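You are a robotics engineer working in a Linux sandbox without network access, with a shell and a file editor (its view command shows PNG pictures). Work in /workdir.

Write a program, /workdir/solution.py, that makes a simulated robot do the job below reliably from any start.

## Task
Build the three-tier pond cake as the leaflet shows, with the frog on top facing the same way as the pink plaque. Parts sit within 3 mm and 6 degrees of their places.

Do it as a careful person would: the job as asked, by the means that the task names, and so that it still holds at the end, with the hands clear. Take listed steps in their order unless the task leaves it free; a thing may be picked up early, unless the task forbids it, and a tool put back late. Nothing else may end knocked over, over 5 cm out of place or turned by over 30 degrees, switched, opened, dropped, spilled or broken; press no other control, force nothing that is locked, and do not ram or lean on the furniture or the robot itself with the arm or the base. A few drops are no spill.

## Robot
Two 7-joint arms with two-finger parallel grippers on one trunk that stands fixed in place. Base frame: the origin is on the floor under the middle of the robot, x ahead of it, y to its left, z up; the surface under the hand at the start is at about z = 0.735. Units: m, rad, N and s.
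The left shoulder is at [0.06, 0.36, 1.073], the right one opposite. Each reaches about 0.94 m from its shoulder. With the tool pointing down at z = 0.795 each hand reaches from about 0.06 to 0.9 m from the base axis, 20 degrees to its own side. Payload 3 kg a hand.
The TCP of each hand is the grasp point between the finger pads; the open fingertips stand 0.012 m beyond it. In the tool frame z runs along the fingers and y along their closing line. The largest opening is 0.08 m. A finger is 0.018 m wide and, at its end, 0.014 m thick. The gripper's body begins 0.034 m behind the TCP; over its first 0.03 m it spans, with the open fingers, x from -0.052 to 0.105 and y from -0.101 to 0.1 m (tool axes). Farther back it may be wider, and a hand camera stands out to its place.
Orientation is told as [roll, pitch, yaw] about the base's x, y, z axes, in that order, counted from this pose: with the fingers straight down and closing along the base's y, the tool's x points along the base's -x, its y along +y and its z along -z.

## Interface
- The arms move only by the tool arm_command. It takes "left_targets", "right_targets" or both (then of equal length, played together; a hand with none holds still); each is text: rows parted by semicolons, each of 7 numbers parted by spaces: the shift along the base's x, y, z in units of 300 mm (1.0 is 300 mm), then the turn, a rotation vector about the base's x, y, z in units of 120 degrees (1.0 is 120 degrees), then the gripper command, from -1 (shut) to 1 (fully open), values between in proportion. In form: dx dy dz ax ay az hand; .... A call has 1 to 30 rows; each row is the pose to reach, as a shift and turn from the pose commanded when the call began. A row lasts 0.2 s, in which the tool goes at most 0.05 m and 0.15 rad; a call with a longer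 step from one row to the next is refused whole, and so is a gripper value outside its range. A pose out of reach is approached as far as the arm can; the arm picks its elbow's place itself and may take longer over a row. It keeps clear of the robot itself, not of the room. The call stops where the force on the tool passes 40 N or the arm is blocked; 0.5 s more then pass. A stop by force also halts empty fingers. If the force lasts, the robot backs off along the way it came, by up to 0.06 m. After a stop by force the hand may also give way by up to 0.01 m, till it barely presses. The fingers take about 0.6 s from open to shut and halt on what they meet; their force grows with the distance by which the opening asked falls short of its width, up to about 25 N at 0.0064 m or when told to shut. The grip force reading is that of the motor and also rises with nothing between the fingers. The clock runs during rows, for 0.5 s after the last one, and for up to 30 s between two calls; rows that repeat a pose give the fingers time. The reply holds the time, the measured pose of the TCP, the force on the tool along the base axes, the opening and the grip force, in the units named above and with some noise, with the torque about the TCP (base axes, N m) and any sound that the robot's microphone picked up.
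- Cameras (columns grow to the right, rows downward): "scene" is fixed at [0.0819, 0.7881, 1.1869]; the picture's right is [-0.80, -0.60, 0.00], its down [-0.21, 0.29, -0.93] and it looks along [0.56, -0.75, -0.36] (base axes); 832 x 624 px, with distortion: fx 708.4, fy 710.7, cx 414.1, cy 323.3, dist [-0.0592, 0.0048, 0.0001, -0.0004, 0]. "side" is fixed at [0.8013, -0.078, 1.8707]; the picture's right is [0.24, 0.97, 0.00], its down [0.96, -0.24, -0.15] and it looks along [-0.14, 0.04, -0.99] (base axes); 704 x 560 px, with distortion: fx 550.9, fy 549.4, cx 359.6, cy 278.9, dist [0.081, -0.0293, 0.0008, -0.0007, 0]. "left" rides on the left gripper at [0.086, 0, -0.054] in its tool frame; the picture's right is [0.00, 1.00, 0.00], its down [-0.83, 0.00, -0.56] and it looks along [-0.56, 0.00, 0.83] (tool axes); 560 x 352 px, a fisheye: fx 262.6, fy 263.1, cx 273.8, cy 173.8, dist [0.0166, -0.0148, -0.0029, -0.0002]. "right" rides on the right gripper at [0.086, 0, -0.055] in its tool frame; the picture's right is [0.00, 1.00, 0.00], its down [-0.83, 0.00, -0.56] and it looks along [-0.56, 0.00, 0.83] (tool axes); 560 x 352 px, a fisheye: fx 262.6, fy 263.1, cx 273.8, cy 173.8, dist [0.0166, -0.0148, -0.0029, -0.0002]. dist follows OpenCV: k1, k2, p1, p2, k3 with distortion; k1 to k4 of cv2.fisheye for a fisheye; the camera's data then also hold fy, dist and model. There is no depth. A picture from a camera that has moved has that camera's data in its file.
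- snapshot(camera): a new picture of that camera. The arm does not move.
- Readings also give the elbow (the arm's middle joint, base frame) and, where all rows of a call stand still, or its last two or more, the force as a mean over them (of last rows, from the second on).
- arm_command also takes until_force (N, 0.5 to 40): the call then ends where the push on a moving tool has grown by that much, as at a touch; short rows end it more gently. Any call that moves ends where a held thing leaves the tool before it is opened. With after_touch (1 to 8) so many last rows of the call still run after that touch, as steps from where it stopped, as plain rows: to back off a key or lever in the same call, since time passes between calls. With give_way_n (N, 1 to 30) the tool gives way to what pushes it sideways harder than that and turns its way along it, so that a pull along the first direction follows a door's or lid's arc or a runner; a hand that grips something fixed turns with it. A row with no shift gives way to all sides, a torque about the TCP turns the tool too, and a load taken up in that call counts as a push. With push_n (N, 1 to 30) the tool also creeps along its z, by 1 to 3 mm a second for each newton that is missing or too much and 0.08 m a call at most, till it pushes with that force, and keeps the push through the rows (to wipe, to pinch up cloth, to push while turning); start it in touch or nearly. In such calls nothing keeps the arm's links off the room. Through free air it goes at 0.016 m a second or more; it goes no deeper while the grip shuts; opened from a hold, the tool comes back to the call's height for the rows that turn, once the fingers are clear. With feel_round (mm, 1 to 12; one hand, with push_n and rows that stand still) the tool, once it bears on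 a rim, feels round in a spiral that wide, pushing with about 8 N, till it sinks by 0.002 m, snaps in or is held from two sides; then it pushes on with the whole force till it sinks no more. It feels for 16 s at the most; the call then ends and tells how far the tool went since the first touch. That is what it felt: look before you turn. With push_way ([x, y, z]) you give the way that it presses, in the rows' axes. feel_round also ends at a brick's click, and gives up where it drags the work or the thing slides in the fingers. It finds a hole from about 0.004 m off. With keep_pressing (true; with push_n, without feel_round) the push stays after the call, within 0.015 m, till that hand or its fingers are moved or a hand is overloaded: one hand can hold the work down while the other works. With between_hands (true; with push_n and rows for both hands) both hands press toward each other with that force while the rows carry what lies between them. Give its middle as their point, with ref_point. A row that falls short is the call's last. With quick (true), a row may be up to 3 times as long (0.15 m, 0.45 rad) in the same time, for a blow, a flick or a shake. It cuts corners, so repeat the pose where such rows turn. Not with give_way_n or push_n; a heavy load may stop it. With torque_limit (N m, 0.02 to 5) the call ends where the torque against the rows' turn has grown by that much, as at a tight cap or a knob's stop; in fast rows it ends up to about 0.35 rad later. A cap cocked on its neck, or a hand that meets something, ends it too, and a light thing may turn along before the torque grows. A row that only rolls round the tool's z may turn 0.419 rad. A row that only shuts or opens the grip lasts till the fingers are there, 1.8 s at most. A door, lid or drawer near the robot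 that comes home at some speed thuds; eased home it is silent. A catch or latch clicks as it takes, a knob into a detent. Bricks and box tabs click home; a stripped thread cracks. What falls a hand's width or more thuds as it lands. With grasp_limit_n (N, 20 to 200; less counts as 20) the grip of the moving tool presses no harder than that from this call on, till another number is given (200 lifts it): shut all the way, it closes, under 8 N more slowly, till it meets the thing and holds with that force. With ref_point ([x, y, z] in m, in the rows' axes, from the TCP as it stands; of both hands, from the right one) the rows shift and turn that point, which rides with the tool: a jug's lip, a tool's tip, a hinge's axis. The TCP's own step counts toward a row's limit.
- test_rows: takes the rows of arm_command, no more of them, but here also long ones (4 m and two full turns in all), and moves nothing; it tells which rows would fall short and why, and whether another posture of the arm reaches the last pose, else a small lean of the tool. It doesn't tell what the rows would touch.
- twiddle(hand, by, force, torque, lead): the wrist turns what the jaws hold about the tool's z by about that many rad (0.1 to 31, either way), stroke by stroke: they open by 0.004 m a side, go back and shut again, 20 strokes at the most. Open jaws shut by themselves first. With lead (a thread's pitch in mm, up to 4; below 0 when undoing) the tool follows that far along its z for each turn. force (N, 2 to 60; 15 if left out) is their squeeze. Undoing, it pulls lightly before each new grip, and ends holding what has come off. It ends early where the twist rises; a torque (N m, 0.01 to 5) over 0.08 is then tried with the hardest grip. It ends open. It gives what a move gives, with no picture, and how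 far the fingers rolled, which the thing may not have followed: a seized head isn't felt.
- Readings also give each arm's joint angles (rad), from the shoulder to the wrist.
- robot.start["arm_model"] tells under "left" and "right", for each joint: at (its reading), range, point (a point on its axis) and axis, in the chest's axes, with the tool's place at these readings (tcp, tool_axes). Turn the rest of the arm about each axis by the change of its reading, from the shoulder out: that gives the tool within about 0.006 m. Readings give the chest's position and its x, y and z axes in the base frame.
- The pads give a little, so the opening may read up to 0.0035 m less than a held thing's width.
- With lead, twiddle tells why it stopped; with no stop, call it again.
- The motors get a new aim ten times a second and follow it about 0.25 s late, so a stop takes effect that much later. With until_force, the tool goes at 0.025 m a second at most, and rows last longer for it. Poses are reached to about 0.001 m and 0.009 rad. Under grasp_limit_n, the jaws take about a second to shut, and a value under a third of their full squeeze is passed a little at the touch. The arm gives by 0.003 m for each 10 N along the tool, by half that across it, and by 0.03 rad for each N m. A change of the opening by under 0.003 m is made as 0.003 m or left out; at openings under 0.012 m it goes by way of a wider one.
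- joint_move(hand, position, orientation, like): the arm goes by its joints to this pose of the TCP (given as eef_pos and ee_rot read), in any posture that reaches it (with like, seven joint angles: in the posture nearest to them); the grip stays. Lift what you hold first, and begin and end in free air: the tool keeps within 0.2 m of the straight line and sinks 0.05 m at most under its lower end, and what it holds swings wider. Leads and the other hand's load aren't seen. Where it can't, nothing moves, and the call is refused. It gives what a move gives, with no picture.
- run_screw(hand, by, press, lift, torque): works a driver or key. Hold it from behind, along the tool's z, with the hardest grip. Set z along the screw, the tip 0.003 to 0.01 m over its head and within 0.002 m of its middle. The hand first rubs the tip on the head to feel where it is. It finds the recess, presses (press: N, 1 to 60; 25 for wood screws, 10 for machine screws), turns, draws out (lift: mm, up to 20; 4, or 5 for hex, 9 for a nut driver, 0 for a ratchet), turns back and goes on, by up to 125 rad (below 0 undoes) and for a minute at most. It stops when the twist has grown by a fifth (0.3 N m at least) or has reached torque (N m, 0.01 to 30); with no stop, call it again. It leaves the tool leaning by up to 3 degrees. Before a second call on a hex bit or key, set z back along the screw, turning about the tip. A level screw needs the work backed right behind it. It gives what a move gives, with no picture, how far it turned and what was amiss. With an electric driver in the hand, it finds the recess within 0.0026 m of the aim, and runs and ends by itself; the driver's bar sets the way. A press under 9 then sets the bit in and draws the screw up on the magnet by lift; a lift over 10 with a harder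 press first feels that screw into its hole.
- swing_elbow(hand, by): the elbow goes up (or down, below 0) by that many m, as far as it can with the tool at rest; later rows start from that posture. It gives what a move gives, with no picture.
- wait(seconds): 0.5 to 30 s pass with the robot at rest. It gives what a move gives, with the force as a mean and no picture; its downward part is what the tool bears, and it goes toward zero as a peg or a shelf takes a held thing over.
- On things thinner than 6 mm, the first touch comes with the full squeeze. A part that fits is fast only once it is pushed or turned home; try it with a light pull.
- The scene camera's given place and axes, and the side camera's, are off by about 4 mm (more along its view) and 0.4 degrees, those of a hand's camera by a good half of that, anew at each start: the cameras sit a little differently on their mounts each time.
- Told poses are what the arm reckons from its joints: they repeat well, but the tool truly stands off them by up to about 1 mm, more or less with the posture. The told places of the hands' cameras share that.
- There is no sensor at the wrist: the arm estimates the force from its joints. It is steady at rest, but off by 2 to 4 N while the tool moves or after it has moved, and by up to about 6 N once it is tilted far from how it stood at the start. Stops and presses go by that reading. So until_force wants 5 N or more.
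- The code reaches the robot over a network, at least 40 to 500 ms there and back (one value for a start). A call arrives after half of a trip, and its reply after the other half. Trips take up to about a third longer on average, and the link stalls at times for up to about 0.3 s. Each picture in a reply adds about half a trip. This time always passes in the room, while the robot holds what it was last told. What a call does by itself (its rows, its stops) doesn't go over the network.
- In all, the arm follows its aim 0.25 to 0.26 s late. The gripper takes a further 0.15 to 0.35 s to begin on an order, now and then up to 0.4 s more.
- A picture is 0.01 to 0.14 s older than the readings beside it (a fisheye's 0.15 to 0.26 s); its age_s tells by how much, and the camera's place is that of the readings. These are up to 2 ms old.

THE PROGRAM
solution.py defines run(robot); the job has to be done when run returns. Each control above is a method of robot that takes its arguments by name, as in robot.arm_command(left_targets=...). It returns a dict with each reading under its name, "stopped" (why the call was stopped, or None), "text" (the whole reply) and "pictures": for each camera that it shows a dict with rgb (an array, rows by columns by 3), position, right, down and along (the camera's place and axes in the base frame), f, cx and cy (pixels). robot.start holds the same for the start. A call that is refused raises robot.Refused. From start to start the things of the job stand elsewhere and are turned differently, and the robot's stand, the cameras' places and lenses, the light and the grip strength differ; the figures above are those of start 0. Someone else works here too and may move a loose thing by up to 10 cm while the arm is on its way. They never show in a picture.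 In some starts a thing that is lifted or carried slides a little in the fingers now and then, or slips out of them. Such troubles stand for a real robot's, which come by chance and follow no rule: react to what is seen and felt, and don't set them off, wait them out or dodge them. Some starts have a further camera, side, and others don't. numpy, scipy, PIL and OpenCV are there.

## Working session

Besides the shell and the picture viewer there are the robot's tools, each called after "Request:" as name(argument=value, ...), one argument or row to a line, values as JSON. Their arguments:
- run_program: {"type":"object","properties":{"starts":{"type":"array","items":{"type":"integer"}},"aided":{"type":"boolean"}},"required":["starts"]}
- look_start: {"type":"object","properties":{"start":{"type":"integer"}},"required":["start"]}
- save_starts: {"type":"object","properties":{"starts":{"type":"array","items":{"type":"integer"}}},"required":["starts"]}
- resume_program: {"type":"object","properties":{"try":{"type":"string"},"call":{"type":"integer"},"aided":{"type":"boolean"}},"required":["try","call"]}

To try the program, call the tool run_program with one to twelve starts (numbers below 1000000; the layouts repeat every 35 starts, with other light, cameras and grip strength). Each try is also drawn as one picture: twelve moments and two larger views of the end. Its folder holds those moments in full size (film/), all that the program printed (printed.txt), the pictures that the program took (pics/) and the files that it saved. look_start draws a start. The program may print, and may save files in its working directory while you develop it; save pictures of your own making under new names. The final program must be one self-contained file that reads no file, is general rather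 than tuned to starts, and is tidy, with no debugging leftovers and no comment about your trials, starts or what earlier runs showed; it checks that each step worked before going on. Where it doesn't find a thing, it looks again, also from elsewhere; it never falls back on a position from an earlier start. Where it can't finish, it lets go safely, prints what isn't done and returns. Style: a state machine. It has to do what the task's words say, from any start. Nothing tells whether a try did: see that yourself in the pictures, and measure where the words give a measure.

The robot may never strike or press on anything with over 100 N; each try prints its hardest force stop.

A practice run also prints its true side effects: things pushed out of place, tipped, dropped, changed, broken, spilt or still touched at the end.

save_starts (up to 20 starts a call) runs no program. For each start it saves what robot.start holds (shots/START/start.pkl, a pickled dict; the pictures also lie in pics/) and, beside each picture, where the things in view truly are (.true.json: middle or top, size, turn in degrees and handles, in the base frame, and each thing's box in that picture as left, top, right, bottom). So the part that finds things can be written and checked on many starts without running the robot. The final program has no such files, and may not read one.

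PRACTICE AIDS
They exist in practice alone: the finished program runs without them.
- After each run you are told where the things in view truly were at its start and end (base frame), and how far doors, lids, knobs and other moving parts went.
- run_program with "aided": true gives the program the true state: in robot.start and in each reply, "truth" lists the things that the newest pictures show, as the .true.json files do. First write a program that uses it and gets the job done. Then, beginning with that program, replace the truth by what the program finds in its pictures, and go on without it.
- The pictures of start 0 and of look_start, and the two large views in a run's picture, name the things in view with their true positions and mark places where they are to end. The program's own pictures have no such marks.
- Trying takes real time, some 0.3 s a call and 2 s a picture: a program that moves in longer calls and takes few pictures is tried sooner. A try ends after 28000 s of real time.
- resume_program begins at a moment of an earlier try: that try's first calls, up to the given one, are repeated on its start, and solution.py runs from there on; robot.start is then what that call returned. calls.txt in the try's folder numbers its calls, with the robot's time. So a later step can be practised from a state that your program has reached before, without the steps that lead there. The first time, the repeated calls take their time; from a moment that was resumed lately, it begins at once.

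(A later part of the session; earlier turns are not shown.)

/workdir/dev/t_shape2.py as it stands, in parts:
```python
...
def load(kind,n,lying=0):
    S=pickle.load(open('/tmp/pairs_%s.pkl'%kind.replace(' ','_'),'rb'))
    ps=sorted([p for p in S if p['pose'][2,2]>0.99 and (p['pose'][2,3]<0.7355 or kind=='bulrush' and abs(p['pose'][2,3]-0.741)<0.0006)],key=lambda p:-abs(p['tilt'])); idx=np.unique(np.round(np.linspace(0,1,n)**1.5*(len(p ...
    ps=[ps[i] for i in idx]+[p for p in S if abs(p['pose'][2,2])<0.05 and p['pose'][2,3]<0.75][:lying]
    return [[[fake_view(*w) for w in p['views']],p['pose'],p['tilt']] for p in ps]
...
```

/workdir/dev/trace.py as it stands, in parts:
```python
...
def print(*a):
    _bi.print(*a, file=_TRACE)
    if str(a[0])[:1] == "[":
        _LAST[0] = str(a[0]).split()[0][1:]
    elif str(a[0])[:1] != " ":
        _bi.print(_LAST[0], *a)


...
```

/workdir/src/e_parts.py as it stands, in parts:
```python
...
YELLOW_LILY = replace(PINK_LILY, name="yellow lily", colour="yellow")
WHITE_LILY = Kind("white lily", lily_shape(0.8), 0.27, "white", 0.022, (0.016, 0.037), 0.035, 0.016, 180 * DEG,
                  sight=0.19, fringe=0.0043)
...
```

```bash
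cd /workdir && export OPENBLAS_NUM_THREADS=1 && sed -i 's/lily_shape(0.8)/lily_shape(0.81)/' src/e_parts.py && cat dev/t_scale.py | head -60; cat dev/t_pairs.py; python - <<'E'
import pickle
for n in ('survey','verify'):
    S=pickle.load(open('/tmp/pairs_%s.pkl'%n,'rb')); print(n,len(S),type(S[0]), S[0].keys() if isinstance(S[0],dict) else len(S[0]))
E
```

```text
from common import *
import collections
def scaled(shape,s,z=1): return Shape([x._replace(map=np.diag([s,s,z,1])@x.map) for x in shape.solids])
S=float(sys.argv[1]); cake=scaled(CAKE.shape,S)
P=collections.defaultdict(list); mounts=[]
for run in [r for r in sorted(os.listdir('/workdir/runs')) if r[:3] in('022','023')]:
    V,L=run_views(run); pose=next(v.things[0].pose for v in V.values() if v.tag[0]=='survey'); M={}
    for h in HANDS:
        vs=[v for v in V.values() if v.tag[0]=='calibrate' and v.hand==h]
        for v in vs: v.pose=v.told
        _,M[h]=calibrate(vs,cake,pose); mounts.append(M[h][:3,3]*1000)
    cs=sorted(V)
    for a,b in zip(cs,cs[1:]):
        u,v=V[a],V[b]
        if u.tag[0]=='approach' and v.tag[0]=='grasp' and v.part.upright and abs(v.part.pose[2,3]-TABLE_Z)<0.001 and v.eye[2]>v.part.middle[2]+0.04:
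            P[v.part.kind.name].append(([(w.picture,w.hand,w.tool,w.opening,np.linalg.inv(w.tool)@w.told@M[w.hand]) for w in (u,v)],v.part.pose))
print('mount mean',np.mean(mounts,0).round(2),'median',np.median(mounts,0).round(2),'sd',np.std(mounts,0).round(2))
pickle.dump(dict(P),open(f'/tmp/pairs_{sys.argv[1]}.pkl','wb'))
for name,ps in P.items():
    K=KINDS[name]; ps=ps[::max(1,len(ps)//14)]; res=collections.defaultdict(list); bias=[]
    shapes={(s,z):scaled(K.shape,s,z) for s,z in [(0.99,1),(1,1),(1.01,1),(1.02,1),(1.03,1),(1.01,0.99),(1.01,1.01),(1.01,1.02)]}
    for ws,pose in ps:
        vs=[fake_view(*w) for w in ws]; fr=resting_freedoms(Thing(K,pose))
        for key,sh in shapes.items():
            po=refine(vs,sh,pose,fr,reaches=(2.5,1.5,1)); res[key].append(np.mean([t.agreement(SHARP)[0]/t.lengths.sum() for t in (Trace(v,sh,po) for v in vs)]))
        one=[refine([v],K.shape,pose,fr) for v in vs]; bias.append((one[1]-one[0])[:3,3]@heading(yaw_of(vs[1].tool)+np.pi)*1000)
    print(f'{name:12}',len(ps),'bias %.2f sd %.2f'%(np.mean(bias),np.std(bias)),*[f'{k}:{np.mean(v):.3f}' for k,v in res.items()])
from common import *
import collections
P=collections.defaultdict(list); SV=[]
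for run in [r for r in sorted(os.listdir('/workdir/runs')) if r[:3] in sys.argv[1:]]:
    try: V,L=run_views(run); pose=next(v.things[0].pose for v in V.values() if v.tag[0]=='survey')
    except Exception: continue
    M={}
    for h in HANDS:
        vs=[v for v in V.values() if v.tag[0]=='calibrate' and v.hand==h]
        for v in vs: v.pose=v.told
        pose,M[h]=calibrate(vs,CAKE.shape,pose)
    pack=lambda w:(w.picture,w.hand,w.tool,w.opening,np.linalg.inv(w.tool)@w.told@M[w.hand])
    cs=sorted(V)
    for a,b in zip(cs,cs[1:]):
        u,v=V[a],V[b]
        if u.tag[0]=='approach' and v.tag[0]=='grasp' and v.part:
            P[v.part.kind.name].append(dict(views=[pack(u),pack(v)],pose=v.part.pose,tilt=round(tilt_of(v.tool)/DEG),run=run,call=b))
        if v.tag[0]=='verify' and v.part and run[:3] in('022','023'):
            P['verify'].append(dict(views=[pack(v)],things=[(t.kind.name,t.pose) for t in v.things],part=v.things.index(v.part),run=run,call=b))
    if run[:3]=='023':
        last=next(v for v in V.values() if v.tag[0]=='approach')
        P['survey'].append(dict(views=[pack(v) for v in V.values() if v.tag[0]=='survey' and v.call<last.call],things=[(t.kind.name,t.pose) for t in last.things],run=run))
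pickle.dump(dict(P),open('/tmp/pairs.pkl','wb')); print({k:len(v) for k,v in P.items()})
survey 8 <class 'dict'> dict_keys(['views', 'things', 'run'])
verify 324 <class 'dict'> dict_keys(['views', 'things', 'part', 'run', 'call'])
```

```bash
cd /workdir && cat src/h_plan.py
```

```text
# ---------------------------------------------------------------- room to move

# The hand in its tool frame.
FINGER = Shape([block((-9, 9), (0, 14), (-6, 12)), block((-10, 10), (4, 20), (-16, -6)),
                block((-11, 11), (8, 26), (-34, -16))]).surface(5 * MM)
PALM = Shape([block((-22, 22), (-102, 102), (-110, -34)), block((-52, -22), (-25, 25), (-82, -43)),
              block((75, 112), (-15, 15), (-82, -50)), block((22, 80), (-8, 8), (-105, -65))]).surface(9 * MM)
CUFF = Shape([drum(50, -170, -105), block((-25, 25), (-95, 95), (-170, -105))]).surface(18 * MM)
CAMERA = np.array([0.086, 0, -0.054])
CAMERA_SIGHT = np.array([-np.sin(22 * DEG), 0, np.cos(22 * DEG)])
TRUNK_X = 0.178
PARKED = {"left": frame((0.38, 0.50, 1.12), tool_axes(0, 0)), "right": frame((0.40, -0.36, 1.12), tool_axes(0, 0))}
OTHER = dict(zip(HANDS, HANDS[::-1]))
BALL_RADII = np.array([0.06, 0.065, 0.06, 0.05, 0.065, 0.065, 0.13])


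def fingers(opening):
    one = FINGER + (0, opening / 2, 0)
    return np.r_[one, one * (1, -1, 1)]


def arm_balls(hand, links):
    """The middles of the balls that cover an arm from its wrist to its elbow."""
    along, outward = links.fore_axes[..., 0], SIDE[hand] * links.fore_axes[..., 1]
    return np.stack([links.flange, links.wrist, links.wrist + 0.07 * outward, links.wrist + 0.06 * outward - 0.12 * along,
                     (2 * links.wrist + links.elbow) / 3, (links.wrist + 2 * links.elbow) / 3, links.elbow], -2)


def outer_points(hand, links):
    """Points along the whole of an arm and its hand."""
    return np.concatenate([arm_balls(hand, links), apply(links.tool, grid([0.02], [-0.07, 0.07], [-0.06])[0, :, 0])], -2)


def blocked_sight(terrain, eyes, point):
    """From which of these eyes something stands in the way to the point."""
    line = point + np.linspace(0.1, 0.9, 24)[:, None] * (eyes[..., None, :] - point)
    return (line[..., 2] < terrain.top(line)).any(-1)


class Space:
    """The room that an arm has while the other is parked. Only the fingers may come near the target."""

    def __init__(self, hand, terrain, target=None):
        self.hand, self.others = hand, terrain
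        self.terrain = terrain.with_things([target]) if target else terrain
        other = OTHER[hand]
        self.parked = outer_points(other, links_at(other, angles_for(other, PARKED[other])[0]))

    def _arm_clear(self, angles, margin=0.022):
        links = links_at(self.hand, angles)
        balls = arm_balls(self.hand, links)
        clear = (balls[:, :3, 0] > TRUNK_X + margin).all(1)
        for ball, radius in zip(balls.swapaxes(0, 1), BALL_RADII):
            clear &= ball[:, 2] - radius > self.terrain.top(ball, radius + margin)
        apart = np.linalg.norm(outer_points(self.hand, links)[:, :, None] - self.parked, axis=-1)
        return clear & (apart.min((1, 2)) > 0.15 + margin)

    def hand_clear(self, tools, opening, beside=0.0):
        """Which of the tool frames leave the hand its least gaps to all things, and so much more beside them."""
        clear = np.ones(len(tools), bool)
        for terrain, points, radius, height in ((self.others, fingers(opening), 2 * MM, 2.2 * MM),
                                                (self.terrain, CUFF, 14 * MM, 8 * MM), (self.terrain, PALM, 6 * MM, 3 * MM)):
            clear[clear] = terrain.under(apply(tools[clear], points), radius + beside, height)
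        return clear

    def rate(self, tools, opening, watched=None):
        """How awkward each tool frame is for working at the watched point; infinite where it won't do."""
        angles, fit = angles_for(self.hand, tools)
        if fit.any():
            fit[fit] = self._arm_clear(angles[fit])
            fit[fit] = self.hand_clear(tools[fit], opening)
        costs = np.full(len(tools), np.inf)
        if fit.any():
            tools, angles = tools[fit], angles[fit]
            raised, reached = angles_for(self.hand, shifted(tools, UP * 0.12))
            reached &= (abs(raised - angles).max(1) < 0.9) & self._arm_clear(raised)
            _, rise, dip, roll, bend, twist = angles.T
            posture = (0.2 * abs(roll) + 0.05 * abs(twist) + 0.5 * (bend < 0.5) + 3 * np.maximum(0.7 - rise - dip, 0)
                       + 4 * np.maximum(-SIDE[self.hand] * tools[:, 1, 3] - 0.1, 0))
            cramped = sum(cost * ~self.hand_clear(tools, opening, beside * MM) for beside, cost in ((2, 1.5), (6, 0.4), (12, 0.4)))
            eyes = apply(tools, CAMERA[None])[:, 0] + UP * HOVER
            blind = 0 if watched is None else 2 * blocked_sight(self.others, eyes, watched)
            costs[fit] = np.where(reached, posture + cramped + blind, np.inf)
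        return costs

    def passable(self, first, last, opening, load):
        """Whether the arm's joints may go straight from the first angles to the last, with these points in the hand."""
        angles = np.linspace(first, last, int(abs(last - first).max() / 0.05) + 3)
        tools = links_at(self.hand, angles).tool
        return (self._arm_clear(angles, 0.01).all() and self.hand_clear(tools, opening, -CELL).all()
                and self.terrain.low.under(apply(tools, np.r_[load, fingers(opening), PALM]), 18 * MM, 15 * MM).all())

    def route(self, start, goal, opening, load, low=False):
        """The tool frame to which the arm rises from the start, and its angles along a way from there to over the goal."""
        for bends in ((0, 0), (0, 1), (1, 0), (1, 1), (2, 2)):
            for rise in (0, 0.03, 0.06, 0.1, 0.14, 0.19, 0.25, 0.32):
                level = min(start[2, 3], goal[2, 3]) + rise
                ends = [at_height(end, max(end[2, 3], level)) for end in (start, goal)]
                ways = [self._inward(end)[:bend + 1] for end, bend in zip(ends, bends)]
                angles, reached = angles_for(self.hand, np.array(ways[0] + ways[1][:2][::-1]))
                reached[0] = level <= start[2, 3] or np.allclose(links_at(self.hand, angles[0]).tool, ends[0], atol=0.004)
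                if reached.all() and all(self.passable(*leg, opening, load) for leg in zip(angles, angles[1:])):
                    sloped = self._kept_low(start, level, angles, opening, load) if low else None
                    return sloped or (ends[0], angles)
        raise NoWay(f"there is no free way for the {self.hand} arm")

    def _kept_low(self, start, level, angles, opening, load):
        """The same way, climbing to its level on a slope so that a part is no higher than need be; None if that isn't free."""
        for lift, share in itertools.product((0.025, 0.04, 0.055, 0.08), (0.75, 0.5, 0.3)):
            lifted = shifted(start, UP * lift)
            first, crest = angles_for(self.hand, lifted)[0], angles[0] + share * (angles[1] - angles[0])
            if lifted[2, 3] < level - 0.02 and self.passable(first, crest, opening, load):
                return lifted, np.r_[[first, crest], angles[1:]]
        return None

    def _inward(self, tool):
        """The tool frame, one that is drawn toward the middle of the arm's range, and that middle."""
        middle = frame((0.5, SIDE[self.hand] * 0.22, 1.08), tool_axes(0, 0))
        return [tool, shifted(tool, 0.12 * unit((middle - tool)[:3, 3] * (1, 1, 0))), middle]


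# ---------------------------------------------------------------- plans

YAWS = np.arange(24) * 15 * DEG
SPINS = frame(rotation=euler("Z", YAWS))
TILTS = np.array([0, -12, 12, -24, 22, 29, -36, 36, -44, 42, -50, -56]) * DEG
FINE_TILTS = np.arange(-57, 46, 3) * DEG
VIEW_TILTS = np.array([0, -15, 15, 28]) * DEG
HOVER = 0.045
SHALLOW = 0.006
TIP_ROOM = 0.0025
MOST_SET_DOWNS = 3
GRIP_PLAYS = np.array([0.012, 0.006])
SKEWS = np.array([0, 15, -15, 30, -30, 45, -45, 90, 78, -78, 62, -62]) * DEG


@dataclass
class Move:
    """Taking a part with the tool at one frame and letting it go at another: at a seat, or on the table."""
    cost: float
    hand: str
    part: Thing
    pick: np.ndarray
    place: np.ndarray
    opening: float
    seat: Seat = None
    changes: int = 0         # how often its place has been planned anew with the part in the hand


def tilt_cost(tilt):
    return abs(tilt) * (1.5 if tilt > 0 else 1.0)


def grips(part, skew, raised):
    """The width between the jaws, and the ways to take the part: where along its axis, and how far short of it."""
    kind = part.kind
    low, high = kind.body
    if abs(skew) > 1:
        span = high * abs(np.sin(skew)) + kind.width / 2 * np.cos(skew)
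        return span, [(span / 2 / abs(np.sin(skew)), 0)]
    if part.upright or not kind.topples:
        return kind.width, [(kind.grip, 0), (max(kind.grip, high - 0.011 + raised), SHALLOW)]
    if part.lying and not skew:
        return kind.width, [(kind.grip, 0), (low + 0.008, 0)]
    return kind.width * np.cos(skew) + (high - low) * abs(np.sin(skew)), [((low + high) / 2, 0)]


def pick_batches(space, part, skews, tilts=TILTS, raised=0.0, offsets=(0,)):
    """Batches of tool frames round the part, with their costs and the opening. A skew grips a lying part askew."""
    axis = part.pose[:3, 2]
    if part.lying:
        bearings = bearing_of(axis) + np.array([[0], [np.pi]])
    else:
        bearings = YAWS[None] + bearing_of(part.pose[:3, 0] if part.kind.keyed else part.middle - SHOULDERS[space.hand])
    if not (part.lying and part.kind.topples):
        skews = offsets = (0,)
    lowest = space.others.top(part.middle) + 0.012 * np.cos(tilts) + 0.009 * abs(np.sin(tilts)) + TIP_ROOM + raised
    for skew in skews:
        width, ways = grips(part, skew, raised)
        wanting, axes = np.ones((len(tilts), len(bearings)), bool), tool_axes(bearings + skew, tilts[:, None, None])
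        for (place, short), play, offset in itertools.product(ways, GRIP_PLAYS[GRIP_PLAYS < WIDE - width], offsets):
            point = part.pose[:3, 3] + axis * place
            points = point + UP * np.maximum(lowest - point[2], 0)[:, None, None, None] + offset * heading(bearings + skew)
            tools = (frame(points, axes) @ frame(-UP * short))[wanting]
            costs = space.rate(tools.reshape(-1, 4, 4), width + play, part.middle + UP * part.kind.width / 2)
            costs = costs.reshape(tools.shape[:2]) + 2 * abs(skew) + 200 * (GRIP_PLAYS[0] - play + short + abs(offset))
            for (row, column), batch, cost in zip(np.argwhere(wanting), tools, costs):
                if np.isfinite(cost).any():
                    wanting[row, column] = False
                    yield batch, cost + tilt_cost(tilts[row]), width + play


def picks(space, part, skews=(0,)):
    """The usual grips of the part, the best first; where it stands too tight for those, higher ones in finer steps."""
    batches = list(pick_batches(space, part, skews)) or pick_batches(space, part, skews, FINE_TILTS, 3.5 * MM, (0, 5 * MM, -5 * MM))
    return sorted(batches, key=lambda batch: batch[1].min())


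def follow(tool, planned, part):
    """The tool frame moved along with a part from its planned pose to its present one."""
    column = 2 if part.lying else 0
    before, after = (bearing_of(thing.pose[:3, column]) for thing in (planned, part))
    rotation = turn(UP * (after - before) * (part.lying or part.kind.keyed))
    return frame(part.middle + rotation @ (tool[:3, 3] - planned.middle), rotation @ tool[:3, :3])


def centred(grip, kind):
    """A part's pose in the tool's frame once the jaws have pushed its axis into their middle plane."""
    axis, point = grip[:3, 2], grip[:3, 3] + kind.grip * grip[:3, 2]
    rotation = turn(np.cross(axis, unit(axis * (1, 0, 1)))) @ grip[:3, :3]
    return frame(point * (1, 0, 1) - kind.grip * rotation[:, 2], rotation)


def seat_places(space, seat, goal, hold, opening):
    """The tool's frames, and their costs, that put a part held like this into its seat, for each turn of it."""
    tools = goal @ SPINS @ hold
    return tools, space.rate(tools, opening, goal[:3, 3] + UP * (seat.kind.pin + 4 * MM))


def allowed_turns(kind):
    """Which of the 24 turns of a part leave it right for its seat."""
    return np.cos(2 * np.pi * YAWS / kind.repeat) > 0.9999 if kind.keyed else np.ones(len(YAWS), bool)


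class Planner:
    """Chooses grips, places and viewpoints. The luck in its choices keeps it from repeating a plan that has failed."""

    def __init__(self, world, arms, luck=0.0, seed=0):
        self.world, self.arms, self.luck, self.random = world, arms, luck, np.random.default_rng(seed)

    def _spaces(self, part, but):
        terrain = self.world.terrain(but=[but])
        return [Space(hand, terrain, part) for hand in HANDS]

    def _extra(self, hand, shape):
        return self.luck * self.random.random(shape) + 0.2 * self.arms[hand].at(PARKED[hand], 0.01, 0.1)

    def direct(self, part, seats, stands_for=None):
        """For each of these seats to which the part can go straight, the best move."""
        best = {}
        for space in self._spaces(part, stands_for or part):
            for tools, costs, opening in picks(space, part):
                hold = np.linalg.inv(part.pose) @ tools[0]
                allowed = allowed_turns(part.kind)[np.arange(len(YAWS)) - np.arange(len(tools))[:, None]]
                for seat in seats:
                    least = best[seat].cost if seat in best else np.inf
                    if hold[2, 2] < -0.35 and costs.min() < least:
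                        places, place_costs = seat_places(space, seat, self.world.seat_pose(seat), hold, opening)
                        total = np.where(allowed, costs[:, None] + place_costs + self._extra(space.hand, allowed.shape), np.inf)
                        pick, place = np.unravel_index(total.argmin(), total.shape)
                        if total[pick, place] < least:
                            best[seat] = Move(total[pick, place], space.hand, part, tools[pick], places[place], opening, seat)
        return best

    def free_spots(self, part):
        """The roomiest spots of the table."""
        points = map_points(2)
        bare = self.world.terrain(but=[part]).top(points) < TABLE_Z + 1 * MM
        room = ndimage.distance_transform_edt(bare) * 2 * CELL
        handy = np.minimum(room, 0.1) - 0.2 * np.hypot(points[..., 0] - 0.55, abs(points[..., 1]) - 0.25)
        usable = self.world.over_table(points, 0.025 + part.kind.footprint) & (room > 0.008 + part.kind.footprint)
        return list(itertools.islice(peaks((handy + 1) * usable, points, 0.07, 0), 10))

    @staticmethod
    def set_downs(space, kind, grip, opening, spots):
        """Ways to put a part, held like this, on the table: cost, tool frame and the part as it will rest."""
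        upright = np.arctan2(-grip[0, 2], -grip[2, 2])
        tilts = wrap(upright + np.array([0, 90, -90, 77, -77, 103, -103, 180]) * DEG) if abs(grip[1, 2]) < 0.9 else TILTS[:3]
        for spot, tilt in itertools.product(spots, tilts[abs(tilts) < 70 * DEG]):
            tools = frame(rotation=tool_axes(YAWS[::2], tilt))
            pose = tools[0] @ grip
            if 0.27 < abs(pose[2, 2]) < 0.99 or not kind.topples and pose[2, 2] < 0.99:
                continue
            low = min(apply(pose, kind.shape.hull)[:, 2].min() + kind.fringe * (abs(pose[2, 2]) < 0.5),
                      apply(tools[0], fingers(opening))[:, 2].min() - TIP_ROOM)
            middles = apply(tools @ grip, UP[None] * np.mean(kind.body))[:, 0]
            tools = shifted(tools, spot - middles * (1, 1, 0) - UP * low)
            costs = space.rate(tools, opening, spot + UP * 0.02) + tilt_cost(tilt)
            for index in np.argsort(costs)[:np.isfinite(costs).sum()]:
                yield costs[index], tools[index], at_rest(Thing(kind, tools[index] @ grip))

    def onward(self, move, tool, seats):
        """A new end for a move whose part is held by the tool at this frame: one of the seats, or else the table."""
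        part, hold = move.part, np.linalg.inv(move.part.pose) @ tool
        space, move = Space(move.hand, self.world.terrain(but=[part])), replace(move, changes=move.changes + 1)
        for seat in seats if hold[2, 2] < -0.35 else ():
            places, costs = seat_places(space, seat, self.world.seat_pose(seat), hold, move.opening)
            costs = np.where(allowed_turns(part.kind), costs + self._extra(move.hand, len(costs)), np.inf)
            if np.isfinite(costs).any():
                return replace(move, place=places[costs.argmin()], seat=seat)
        spots = self.random.permutation(self.free_spots(part)) if move.changes > 2 else self.free_spots(part)
        return next((replace(move, place=place, seat=None)
                     for _, place, _ in self.set_downs(space, part.kind, np.linalg.inv(hold), move.opening, spots)), None)

    def _table_moves(self, part):
        """Moves that put the part on a free spot, each with the part as it will rest there."""
        spots = self.free_spots(part)
        options = [(costs.min(), space, tools[costs.argmin()], opening) for space in self._spaces(part, part)
                   for tools, costs, opening in picks(space, part, SKEWS)]
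        options.sort(key=lambda option: option[0] + self._extra(option[1].hand, ()))
        for pick_cost, space, pick, opening in options:
            grip = np.linalg.inv(pick) @ part.pose
            for cost, place, rested in self.set_downs(Space(space.hand, space.others), part.kind, grip, opening, spots):
                yield Move(pick_cost + cost, space.hand, part, pick, place, opening), rested

    def by_the_rack(self, part, seats):
        """A move that stands a lying part up in a hole from where it can go straight to a seat, or None."""
        world = self.world
        moves = sorted(self.direct(part, world.free_holes(part.kind)).values(), key=lambda move: move.cost) if part.lying else ()
        return next((move for move in moves if self.direct(Thing(part.kind, world.seat_pose(move.seat)), seats, part)), None)

    def by_the_table(self, part, seats):
        """A move to the table from where the part can go straight to one of the seats, or None."""
        tried, found = [], []
        for move, rested in self._table_moves(part):
            if not rested.upside_down and not any(alike(rested, other, 0.02, 25 * DEG) for other in tried):
                tried.append(rested)
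                onward = [other.cost for other in self.direct(rested, seats, stands_for=part).values()]
                found += [(move.cost + min(onward) + rested.upright, move)] if onward else []
            if len(found) > 3 or len(tried) > 40:
                break
        return min(found, key=lambda item: item[0])[1] if found else None

    def aside(self, part):
        """A move of the part to a free spot elsewhere, or None. If it can be helped, it won't be upside down there."""
        spare = None
        for move, rested in self._table_moves(part):
            if gap(rested.middle, part.middle) > 0.06 or part.upside_down and not rested.upside_down:
                if not rested.upside_down:
                    return move
                spare = spare or move
        return spare

    def _shared_out(self, parts, seats):
        """The direct moves with which most of the parts get a seat each; the nearest seats are left for the others."""
        options = [self.direct(part, [seat for seat in seats if seat.kind is part.kind]) for part in parts]
        spare = [100 + 100 * self.world.seat_pose(seat)[0, 3] for seat in seats]
        costs = [[moves[seat].cost if seat in moves else cost + 100 * (seat.kind is not part.kind)
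                  for seat, cost in zip(seats, spare)] for part, moves in zip(parts, options)]
        pairs = zip(*linear_sum_assignment(np.reshape(costs, (len(parts), len(seats)))))
        return [options[row][seats[column]] for row, column in pairs if costs[row][column] < 100]

    def _detour(self, part, seats):
        """A first move for a part that can't go straight to any of the seats, or None."""
        seats = [seat for seat in seats if seat.kind is part.kind]
        move = self.by_the_rack(part, seats) or self.by_the_table(part, seats)
        if not move and part.lying:
            move = self.by_the_table(part, self.world.rack_seats(part.kind))
        return move or (self.aside(part) if part.upside_down else None)

    def _gets_boxed_in(self, part):
        """Whether no hand will get at the part where it is, once the cake has grown."""
        world = self.world
        step = next(seat.step for seat in world.seats if seat.kind is part.kind)
        built = [Thing(seat.kind, world.seat_pose(seat)) for seat in world.seats if seat.step <= step]
        terrain = world.furniture.with_things([world.cake, world.racks, world.leaflet] + built)
        return not any(next(pick_batches(Space(hand, terrain, part), part, SKEWS), None) for hand in HANDS)

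    def rescue(self):
        """A move that takes a part away from the cake's side while that is still possible, or None."""
        near = [part for kind in PARTS for part in self.world.loose(kind) if part.set_downs < MOST_SET_DOWNS
                and part.pose[2, 3] < TABLE_Z + 0.04 and gap(part.middle, self.world.cake.middle) < 0.3]
        return next(filter(None, (self.aside(part) for part in near if self._gets_boxed_in(part))), None)

    def next_move(self, seats):
        """A move toward filling one of these seats. The hardest go first, while the cake has most room."""
        parts = [part for kind in PARTS if any(seat.kind is kind for seat in seats) for part in self.world.loose(kind)]
        moves = self._shared_out(parts, seats)
        stuck = [part for part in parts if all(move.part is not part for move in moves)]
        for part in stuck:
            if not (part.upright and moves) and part.set_downs < 2 * MOST_SET_DOWNS and (move := self._detour(part, seats)):
                return move
        if moves:
            return max(moves, key=lambda move: move.cost + 5 * (not move.part.upright) - 4 * self._extra(move.hand, ()))
        others = [other for kind in PARTS for other in self.world.loose(kind) if other not in parts]
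        near = [other for other in others if any(gap(other.middle, part.middle) < 0.2 for part in parts)]
        near.sort(key=lambda other: min(gap(other.middle, part.middle) for part in parts))
        fresh = sorted((part for part in parts + near if part.set_downs < MOST_SET_DOWNS), key=lambda part: part.set_downs)
        return next(filter(None, map(self.aside, fresh)), None)

    def viewpoint(self, point, distance, terrain, sights, hands=HANDS, yaw=None, tilts=VIEW_TILTS):
        """The hand and the tool frame from which to look at a point from about this distance, or None."""
        yaws, tilts, farther, askance = grid(YAWS, tilts, [1, 1.15, 1.3], [0, -0.45, 0.45]).reshape(-1, 4).T
        axes = tool_axes(yaws, tilts)
        eyes = point - (distance * farther)[:, None] * unit(axes @ CAMERA_SIGHT + askance[:, None] * axes[..., 1])
        tools, best = frame(eyes - axes @ CAMERA, axes), (np.inf, None)
        hidden = np.any([blocked_sight(sights, eyes, point + shift) for shift in square(0.01, 0.01)[::2]], 0)
        for hand in hands:
            turned = abs(wrap(yaws - (yaw_of(self.arms[hand].tool) + np.pi if yaw is None else yaw)))
            costs = (abs(tilts) * 2 + (farther - 1) * 5 + abs(askance) * 6 + turned * (0.2 if yaw is None else 1.5)
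                     + 3 * self._extra(hand, len(tools)) + np.where(hidden, np.inf, 0) + 4 * max(-SIDE[hand] * point[1], 0))
            space = Space(hand, terrain)
            for some in np.array_split(np.argsort(costs), 24):
                if costs[some[0]] < best[0]:
                    total = costs[some] + space.rate(tools[some], WIDE)
                    best = min(best, (total.min(), (hand, tools[some[total.argmin()]])), key=lambda item: item[0])
        return best[1]
```

```bash
cd /workdir && cat src/i_job.py; sed -n 124,196p src/g_world.py
```

```text
# ---------------------------------------------------------------- the job

# Where the hands look from at first, and where they look from next if that doesn't show all.
OVERVIEWS = (((0.42, 0.26), (0.42, -0.33)), ((0.56, 0.14), (0.56, -0.22)), ((0.36, 0.14), (0.36, -0.22)))
# The rounds of a search: the rows and columns of its raster over the table, and the distance to look from.
SEARCHES = ((2, 4, 0.27), (6, 12, 0.24), (7, 14, 0.16))
# Where to try again when a pin has met the rim: millimetres along and across the camera's view.
PECKS = ((0, 0), (0, 0), (-2, 0), (2, 0), (-4, 0), (0, 2), (0, -2), (4, 0), (-2.5, 2.5), (-2.5, -2.5), (2.5, 2.5), (2.5, -2.5))
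# The middle tier has four feet, so that its turn (in degrees) is tried as well.
TIER_PECKS = ((0, 0, 0), *((*at, spin) for at in PECKS[1:4] + PECKS[5:7] for spin in (0, -2.5, 2.5)), (0, 0, -5), (0, 0, 5))
# A camera less than this far over a thing shows neither its holes nor how far away it is.
GRAZING = 0.025
MOST_SETBACKS, MOST_PLANS = 25, 120


class Job:
    """The state machine. Each state is a method that returns the next one."""

    def __init__(self, robot):
        self.robot = robot
        self.arms = {hand: Arm(robot, hand) for hand in HANDS}
        self.arm = self.arms["left"]
        self.world = self.move = None
        self.grip = self.firm = None     # a held part's pose in the tool's frame, and the direction in which that is sure
        self.clues = []                  # where parts were last known to be before they went missing
        self.plans = self.setbacks = self.setbacks_in_a_row = self.pecks = 0

    def run(self):
        state = self.orient
        while state:
            try:
                state = state()
            except (Trouble, ValueError, self.robot.Refused) as trouble:
                print(f"Setback: {trouble}")
                self.setbacks += 1
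                self.setbacks_in_a_row += 1
                state = self.recover if self.setbacks <= MOST_SETBACKS + 3 else self.report

    # ---- what the states have in common

    @property
    def planner(self):
        return Planner(self.world, self.arms, 0.6 * self.setbacks_in_a_row, self.setbacks)

    def travel(self, hand, goal, terrain, opening=None):
        """Parks the other arm, then takes this one up, across and down to the goal."""
        if not self.arms[OTHER[hand]].at(PARKED[OTHER[hand]], 0.02, 0.2):
            self._follow_route(OTHER[hand], PARKED[OTHER[hand]], terrain, None)
        self._follow_route(hand, goal, terrain, opening)

    def _follow_route(self, hand, goal, terrain, opening):
        arm = self.arm = self.arms[hand]
        loaded = self.grip is not None and hand == self.move.hand
        load = apply(self.grip, self.move.part.kind.shape.hull) if loaded else np.zeros((0, 3))
        opening = None if loaded else opening
        if not arm.at(goal, 0.01, 0.2):
            start, angles = Space(hand, terrain).route(arm.tool, goal, max(arm.opening, opening or 0), load,
                                                       low=loaded and self.move.part.kind.topples)
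            arm.go(start)
            for leg in zip(angles, angles[1:]):
                arm.swing(*leg)
        if opening and abs(opening - arm.asked) > 1 * MM:
            arm.set_jaws(opening)
        arm.go(goal)

    def look_at(self, point, distance, but=(), **wishes):
        """A list with a new view of the point from about this distance; empty if no camera gets there."""
        terrain = self.world.terrain_unseen(self.carried)
        found = self.planner.viewpoint(point, distance, terrain, self.world.terrain([*but, *self.carried]), **wishes)
        if not found:
            return []
        try:
            self.travel(*found, terrain, WIDE)
        except NoWay:
            return []
        return [self.arm.look()]

    def checked(self, view):
        """The view, provided that it shows the cake where it is known to be."""
        if view.eye[2] > self.world.rim(self.world.seats[0]) + GRAZING and self.world.lacks(view, self.world.cake):
            raise Trouble("the cake is not where it was")
        return view

    @property
    def carried(self):
        return [] if self.grip is None else [self.move.part]

    def lose(self, part):
        print(f"The {part.kind.name} is not where it should be.")
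        self.clues.append(part.middle)
        self.setbacks_in_a_row += 1
        self.world.forget(part)
        return self.survey

    def held(self):
        """The held part, at its present pose."""
        self.move.part.pose = self.arm.tool @ self.grip
        if self.arm.opening < 0.3 * self.move.part.kind.width:
            raise Trouble(f"the {self.move.part.kind.name} has slipped out")
        return self.move.part

    def over_seat(self, height):
        """The tool frame that holds the part's foot so high over the rim of its seat."""
        goal = self.world.in_seat(self.move.seat, self.move.place @ self.grip)
        return shifted(goal @ np.linalg.inv(self.grip), UP * (self.move.part.kind.pin + height))

    # ---- finding things

    def orient(self):
        """Finds the cake, the racks and the leaflet from high up."""
        views = []
        for places in OVERVIEWS:
            for arm, (x, y) in zip(self.arms.values(), places):
                arm.jump(angles_for(arm.hand, frame((x, y, 1.12), tool_axes(0, 0)))[0])
                views.append(arm.look())
            cake = find_cake(views)
            racks = cake and find_fixture(views, RACKS, cake.pose[:3, 3] + (0, -0.285, 0), [0], 0.05)
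            leaflet = racks and find_fixture(views, LEAFLET, racks.pose[:3, 3] + (0.19, 0.03, 0), np.arange(-20, 21, 4) * DEG, 0.05)
            if leaflet:
                self.world = World(cake, racks, leaflet)
                return self.calibrate
        raise Trouble("the cake, the racks and the leaflet are not all in sight")

    def calibrate(self):
        """Looks at the cake from three sides with each hand, which tells how it stands and how the camera sits on the hand."""
        cake = self.world.cake
        for hand, arm in self.arms.items():
            views = [view for yaw in (60, -30, -130)
                     for view in self.look_at(cake.pose[:3, 3] + UP * 0.075, 0.175, hands=[hand], yaw=SIDE[hand] * yaw * DEG)]
            if len(views) > 1:
                cake.pose, mount = calibrate(views, CAKE.shape, turn_cake(views, cake.pose))
            if len(views) < 2 or any(judge([view], CAKE.shape, cake.pose).quality < CAKE.least for view in views):
                self.world = None
                raise Trouble("the close views of the cake don't agree")
            arm.camera = arm.camera @ mount
        return self.survey

    def survey(self):
        """Looks for the parts that are missing: first where they were last, then ever more closely all over the table."""
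        world, views = self.world, []
        clues = [np.r_[clue[:2], world.floor().top(clue)] for clue in self.clues]
        rounds = [(clues, 0.22)] * bool(clues) + [(world.raster(rows, columns), far) for rows, columns, far in SEARCHES]
        for index, (points, distance) in enumerate(rounds):
            if not any(map(world.missing, PARTS)):
                break
            for point in points:
                if not world.clear_views(views, point, 1.2 * distance if len(points) > 10 else 0.8 * distance):
                    views += map(self.checked, self.look_at(point + UP * 0.02, distance))
            if views and not world.parts:
                world.refit_fixtures(views)
            for examine, kind in itertools.product((self._examine, self._examine_propped)[:index + 1], PARTS):
                for spot in world.spots(views, kind) if world.missing(kind) else ():
                    if world.missing(kind) and not world.taken(spot) and (part := examine(views, kind, spot)):
                        world.parts.append(part)
        self.clues = []
        return self.plan

    def _examine(self, views, kind, spot):
        """The part at a spot, or None. A doubtful match counts if a close look from another side bears it out."""
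        world, first, yaw = self.world, None, None
        for view in world.clear_views(views, spot, kind.sight, kind.grip)[:1]:
            match = world.identify([view], kind, spot)
            if match.quality < 0.55 * kind.least:
                return None
            spot = np.r_[Thing(kind, match.pose).middle[:2], spot[2]]
            match = max(match, world.identify([view], kind, spot), key=lambda match: match.quality)
            first, yaw = Thing(kind, match.pose), yaw_of(view.tool) + np.pi / 2
            if match.quality > 1.25 * kind.least:
                return first
        for view in self.look_at(spot + UP * 0.025, 0.13 if kind.topples else 0.2, yaw=yaw):
            views.append(view)
            match = world.identify([view], kind, spot)
            if match.quality > kind.least:
                second = Thing(kind, match.pose)
                if match.quality > 1.25 * kind.least or first and alike(second, first, 4 * MM, 15 * DEG):
                    return second
        return None

    def _examine_propped(self, views, kind, spot):
        """The part that leans on something at a spot, or None. It takes views from several sides to tell how it leans."""
        for look in range(3):
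            near = self.world.clear_views(views, spot, kind.sight, kind.grip)[:3]
            if near:
                match = self.world.identify(near, kind, spot, propped=True)
                if match.quality < 0.55 * kind.least:
                    break
                if look and len(near) > 1 and match.quality > kind.least:
                    return Thing(kind, match.pose)
                spot = np.r_[Thing(kind, match.pose).middle[:2], spot[2]]
            if look < 2:
                views += self.look_at(spot + UP * 0.025, 0.13 if kind.topples else 0.2, yaw=yaw_of(self.arm.tool) + np.pi / 2)
        return None

    # ---- moving one part

    def plan(self):
        seats = self.world.open_seats()
        self.plans += 1
        if not seats:
            return self.inspect if self.setbacks_in_a_row < 2 else self.finish
        planner = self.planner
        self.move = planner.rescue() or planner.next_move(seats) if self.plans < MOST_PLANS else None
        if not self.move:
            print(f"Step {seats[0].step} can't be done: a part is missing or can't be got at.")
            return self.finish
        return self.approach

    def approach(self):
        """Goes over the part and sees that it and its neighbours still lie as planned."""
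        world, move, part = self.world, self.move, self.move.part
        self.travel(move.hand, shifted(move.pick, UP * HOVER), world.terrain(), move.opening)
        view, planned = self.checked(self.arm.look()), Thing(part.kind, part.pose)
        for other in () if self.setbacks_in_a_row else world.parts:
            if other not in [part] + world.seated() and gap(other.middle, part.middle) < 0.13 and world.lacks(view, other):
                return self.lose(other)
        views = [view] if world.shows(view, part) else self.look_at(part.middle, 0.15, but=[part])
        match = views and world.find_again(views[0], part)
        if not match or match.quality < 0.8 * part.kind.least:
            return self.lose(part)
        part.pose = match.pose
        if not alike(part, planned, 5 * MM, 10 * DEG):
            return self.plan
        move.pick = follow(move.pick, planned, part)
        return self.grasp

    def grasp(self):
        """Lowers the open jaws round the part, looks once more and shuts them."""
        world, arm, move, part = self.world, self.arms[self.move.hand], self.move, self.move.part
        self.travel(move.hand, shifted(move.pick, UP * HOVER), world.terrain(), move.opening)
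        if not arm.feel_to(move.pick, 9, 5 * MM):
            raise Trouble(f"the hand met something on its way down to the {part.kind.name}")
        arm.settle(move.pick)
        view = arm.look()
        if view.eye[2] > part.middle[2] + GRAZING and world.shows(view, part):
            match = world.confirm(view, part, 4 * MM)
            seen = Thing(part.kind, match.pose)
            if match.quality < 0.6 * part.kind.least or not alike(seen, part, 6 * MM, 15 * DEG):
                raise Trouble(f"the {part.kind.name} is not between the fingers")
            if not alike(seen, part, 2.5 * MM, 6 * DEG):
                arm.settle(follow(move.pick, part, seen))
                part.pose = seen.pose
        arm.set_jaws(0)
        if arm.opening < 0.3 * part.kind.width or move.seat and abs(arm.opening - part.kind.width) > 6 * MM:
            raise Trouble(f"the jaws did not shut rightly on the {part.kind.name}")
        self.grip, self.firm = np.linalg.inv(arm.tool) @ part.pose, arm.tool[2, :3]
        if move.seat:
            self.grip = centred(self.grip, part.kind)
        return self.carry

    def carry(self):
        """Takes the part over its place: higher than all that sits on the cake, with the camera looking down on the seat."""
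        world, move = self.world, self.move
        terrain, goal = world.terrain(but=[move.part]), shifted(move.place, UP * 0.02)
        if move.seat:
            rim, eye = world.rim(move.seat), apply(self.over_seat(0), CAMERA[None])[0, 2]
            tallest = terrain.top(world.cake.middle, 0.1) if move.seat.step else rim
            goal = self.over_seat(max(0.022, tallest + 0.01 - rim, rim + 2 * GRAZING - eye))
        self.travel(move.hand, goal, terrain)
        self.held()
        self.pecks = 0
        return self.align if move.seat else self.put_down

    def align(self):
        """Measures the part and its seat in one picture and brings the one just over the other."""
        world, arm, move = self.world, self.arm, self.move
        for _ in range(4):
            view, part = arm.look(), self.held()
            match = find_in_hand(view, part, arm.tool[:3, :3] @ self.firm, world.things(but=[part]))
            if match.quality > 0.7 * part.kind.least:
                part.pose, self.grip = match.pose, np.linalg.inv(arm.tool) @ match.pose
            if view.eye[2] > world.rim(move.seat) + GRAZING and not world.refit(view, world.carrier(move.seat)):
                raise Trouble(f"the {move.seat.carrier.name} is not where it should be")
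            goal = self.over_seat(4 * MM)
            if not Space(move.hand, world.terrain(but=[part])).hand_clear(self.over_seat(-part.kind.pin / 2)[None], move.opening)[0]:
                raise Trouble(f"the {part.kind.name} is held so that the hand would hit the cake")
            if arm.at(goal, 1.5 * MM, 0.03):
                break
            arm.go(at_height(goal, max(goal[2, 3], arm.tool[2, 3] - 0.003)))
            if arm.tool[2, 3] > goal[2, 3] + 3 * MM and not arm.feel_to(goal, 9, 5 * MM):
                raise Trouble(f"the {part.kind.name} met something over its seat")
            arm.settle(goal)
        return self.insert

    def insert(self):
        """Lowers the part by feel. On the rim it lifts it again, for another look or a try close by."""
        arm, move, pin = self.arm, self.move, self.move.part.kind.pin
        pecks = TIER_PECKS if move.part.kind is MIDDLE_TIER else [(*at, 0) for at in PECKS]
        (along, across, spin), seat = pecks[self.pecks], self.world.seat_pose(move.seat)[:3, 3]
        aside = (along * np.cross(arm.tool[:3, 1], UP) + across * arm.tool[:3, 1]) * MM
        nudge = standing(*seat + aside, spin * DEG) @ frame(-seat)
        arm.settle(nudge @ self.over_seat(3 * MM))
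        for _ in range(2):
            arm.feel_to(nudge @ self.over_seat(-pin - 1.5 * MM), 6, 2 * MM)
            left = self.held().pose[2, 3] - seat[2]
            if not 1.5 * MM < left < pin - 2 * MM:
                break
        if left < pin / 2:
            return self.release
        self.pecks += 1
        if abs(left - pin) > 2 * MM:
            self.grip = np.linalg.inv(arm.tool) @ shifted(move.part.pose, UP * (pin - left))
            self.firm = arm.tool[2, :3]
        arm.lift(5 * MM)
        if self.pecks == len(pecks):
            raise Trouble(f"the {move.part.kind.name} does not go into its seat")
        return self.align if self.pecks % 7 == 1 else self.insert

    def put_down(self):
        self.arm.feel_to(self.move.place, 6, 3 * MM)
        return self.release

    def release(self):
        arm, move, part = self.arm, self.move, self.held()
        arm.set_jaws(move.opening)
        self.grip = None
        part.pose = self.world.in_seat(move.seat, part.pose) if move.seat else at_rest(part).pose
        arm.lift(HOVER)
        if move.seat and move.seat.step:
            return self.verify
        part.set_downs += 1
        return self.plan

    def verify(self):
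        """Sees that the part has stayed in its seat."""
        world, seat, part = self.world, self.move.seat, self.move.part
        match = self._seen_seated(self.arm.look(), seat, part)
        if not match or not alike(Thing(part.kind, match.pose), part, SEATED_SHIFT, SEATED_TURN):
            for view in self.look_at(part.middle, 0.15, but=[part], yaw=yaw_of(self.arm.tool) + np.pi / 2):
                match = self._seen_seated(view, seat, part)
        if not match:
            return self.lose(part)
        part.pose = match.pose
        world.open_seats()
        if seat.part is not part:
            raise Trouble(f"the {part.kind.name} does not sit right")
        self.setbacks_in_a_row = 0
        return self.plan

    def _seen_seated(self, view, seat, part):
        world = self.world
        if self.checked(view).eye[2] > world.rim(seat) + GRAZING:
            world.refit(view, world.carrier(seat))
        part.pose = world.in_seat(seat, part.pose)
        match = world.confirm(view, part, 4 * MM)
        return match if match.quality > 0.7 * part.kind.least and match.shown > 0.2 else None

    # ---- trouble, and the end

    def recover(self):
        """Lifts the hand clear, with the part if it still holds that."""
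        arm = self.arm
        arm.rest()
        if not self.world:
            return self.orient
        if self.carried and arm.opening < 0.3 * self.move.part.kind.width:
            self.move.part.pose, self.grip = arm.tool @ self.grip, None
            self.lose(self.move.part)
        if not self.carried and arm.asked == 0:
            arm.set_jaws(self.move.opening)
        arm.lift(np.clip(1.05 - arm.tool[2, 3], 0, 0.06))
        return self.relocate

    def relocate(self):
        """Sees from above where the cake stands now."""
        world, cake = self.world, self.world.cake
        if self.setbacks >= MOST_SETBACKS:
            return self.replan if self.carried else self.finish
        views, tilts = [], [tilt_of(self.arm.tool)] if any(not part.kind.topples for part in self.carried) else VIEW_TILTS
        for yaw in (yaw_of(self.arm.tool) + np.pi, yaw_of(self.arm.tool) + np.pi / 2):
            views += self.look_at(cake.middle + UP * 0.1, 0.3, but=world.seated(), hands=[self.arm.hand], yaw=yaw, tilts=tilts)
            if self.carried:
                self.held()
            if not views or world.refit(views[0], cake, strictness=1):
                break
        else:
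            if not world.find_cake_again(views):
                raise Trouble("the cake is not in sight")
        return self.replan if self.carried else self.survey

    def replan(self):
        """Finds another end for the move: once more the same seat, else a hole of the racks, the table or what lies below."""
        world, arm, move, part = self.world, self.arm, self.move, self.held()
        seats = [move.seat] * (bool(move.seat) and move.changes < 1) + world.free_holes(part.kind) * (move.changes < 2)
        self.move = self.planner.onward(move, arm.tool, seats) if move.changes < 5 else None
        if self.move:
            return self.carry
        self.move = replace(move, place=at_height(arm.tool, TABLE_Z + 0.014), seat=None)
        return self.put_down

    def inspect(self):
        """Looks the cake over from two sides, and closely at each part that seems to be gone."""
        world = self.world
        views = [view for hand in HANDS for view in self.look_at(
            world.cake.pose[:3, 3] + UP * 0.17, 0.2, but=world.seated(), hands=[hand], yaw=-SIDE[hand] * 90 * DEG)]
        for part in world.seated():
            if any(world.lacks(view, part) for view in views):
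                if any(world.lacks(view, part) for view in self.look_at(part.middle, 0.15, but=[part])):
                    return self.lose(part)
        return self.finish

    def finish(self):
        if self.world:
            self.travel(self.arm.hand, PARKED[self.arm.hand], self.world.terrain_unseen())
        return self.report

    def report(self):
        empty = [f"{seat.kind.name} (step {seat.step})" for seat in self.world.seats if not seat.part] if self.world else ["all"]
        print("Not done: " + ", ".join(empty) + "." if empty else "The pond cake is built.")


def run(robot):
    Job(robot).run()
    ends = [part.pose, part.pose @ frame(UP * sum(part.kind.body), euler("X", np.pi))][:1 + (part.kind is PILLAR)]
    poses = [standing(*part.middle, swing * DEG) @ frame(-part.middle) @ end for end in ends for swing in (0, -3, 3, -6, 6)]
    totals = np.array([sum(Trace(view, part.kind.shape, pose).agreement(1.0, shifts) for view in views) for pose in poses])
    pose, shift = np.unravel_index(totals.argmax(), totals.shape)
    return shifted(poses[pose], shifts[shift])


def in_sight(view, points, cover):
    seen = view.shows(points)
    for thing in cover:
        seen &= ~thing.hides(view.eye, points)
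    return seen


def colour_share(view, part, cover):
    """How much of what the view shows of a part has its colour; where it is dazzlingly bright, that can't be told."""
    points = apply(part.pose, part.kind.shape.hull)
    pixels = view.project(points[in_sight(view, points, cover)])
    found = view.sample(view.colour(part.kind.colour), pixels)
    return found.sum() / (np.maximum(found, view.sample(view.rgb, pixels).max(1) < 250).sum() + 1e-6)


def find_fixture(views, kind, around, yaws, reach):
    """A large thing whose foot is within this reach of a point; None where the views don't show it."""
    poses = [standing(*(around + shift)[:2], TABLE_Z, yaw) for shift in square(reach, 0.05) for yaw in yaws]
    matches = []
    for _, pose in search(views, kind.shape, poses, square(0.025, 0.004), 2.0, rough=False)[:3]:
        pose = refine(views, kind.shape, pose, resting_freedoms(Thing(kind, pose), 0.005), reaches=(5, 4, 3, 2, 1.5, 1))
        matches.append(judge(views, kind.shape, pose, blur=2.0))
    best = max(matches, key=lambda match: match.quality)
    return Thing(kind, best.pose) if best.quality > kind.least / 2 else None


def find_cake(views):
    """The large cake, as far as views from afar tell how it stands."""
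    points = map_points(4) + UP * 0.07
    teal = sum(view.sample(view.colour(CAKE.colour), view.project(points)) for view in views)
    teal = ndimage.uniform_filter(teal, 19)
    return find_fixture(views, CAKE, points.reshape(-1, 3)[teal.argmax()], np.arange(0, 360, 15) * DEG, 0)


def turn_cake(views, pose):
    """The cake's pose by the pattern of its holes, which tells where its front with the plaque is."""
    def fits(yaw):
        return [search([view], CAKE.shape, [standing(*pose[:3, 3], yaw)], square(0.014, 0.002), 1.5, rough=False)[0]
                for view in views]

    best = max((fits(yaw) for yaw in np.arange(0, 360, 4) * DEG), key=lambda found: sum(score for score, _ in found))
    return np.median([found for _, found in best], 0)


def find_in_hand(view, part, firm, cover):
    """Where a held part is: as it was taken (sure in the firm direction), else slid, swung, or hanging by its very end."""
    kind, tcp, axes = part.kind, view.tool[:3, 3], view.tool[:3, :3]
    stiff = pivots([0.3 * DEG, 0.6 * DEG, 0.3 * DEG], tcp, axes) + [pivot(part.pose[:3, 2], part.middle, 4 * DEG)]
    snug = slides([0.7 * MM, 0.7 * MM, 0.1 * MM], np.c_[np.cross(axes[:, 1], firm), axes[:, 1], firm]) + stiff
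    slid = slides([3 * MM, 0.7 * MM, 3 * MM], axes) + stiff
    swings, best = pivots([4 * DEG] * 2, tcp, axes), None
    for rolls, leans, sags, reach, freedoms in (([0], [0], [0], 0, snug),
                                                ([0], [0], range(-6, 37, 6), 0.012, slid),
                                                ([0], range(-6, 7), [0], 0.012, slid + swings[1:]),
                                                (range(-3, 4), range(-6, 7), range(0, 33, 8), 0.006, slid + swings)):
        if len(rolls) > 1 and best.quality > 1.15 * kind.least:
            break
        poses = [motion(swings, amounts) @ part.pose @ frame(-UP * sag * MM)
                 for *amounts, sag in itertools.product(rolls, leans, sags)]
        pose = search([view], kind.shape, poses, square(reach, 1 * MM, axes.T[::2]), 1.2, rough=False)[0][1]
        if kind.keyed:
            turned = [pose @ standing(0, 0, 0, spin) for spin in np.arange(-10, 11) * DEG]
            pose = search([view], kind.shape, turned, square(0, 1), 1.0, rough=False)[0][1]
        match = judge([view], kind.shape, refine([view], kind.shape, pose, freedoms, cover), cover)
        best = match if not best or match.shown > 0.3 and match.quality > 1.15 * best.quality + 0.05 else best
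    return best
```

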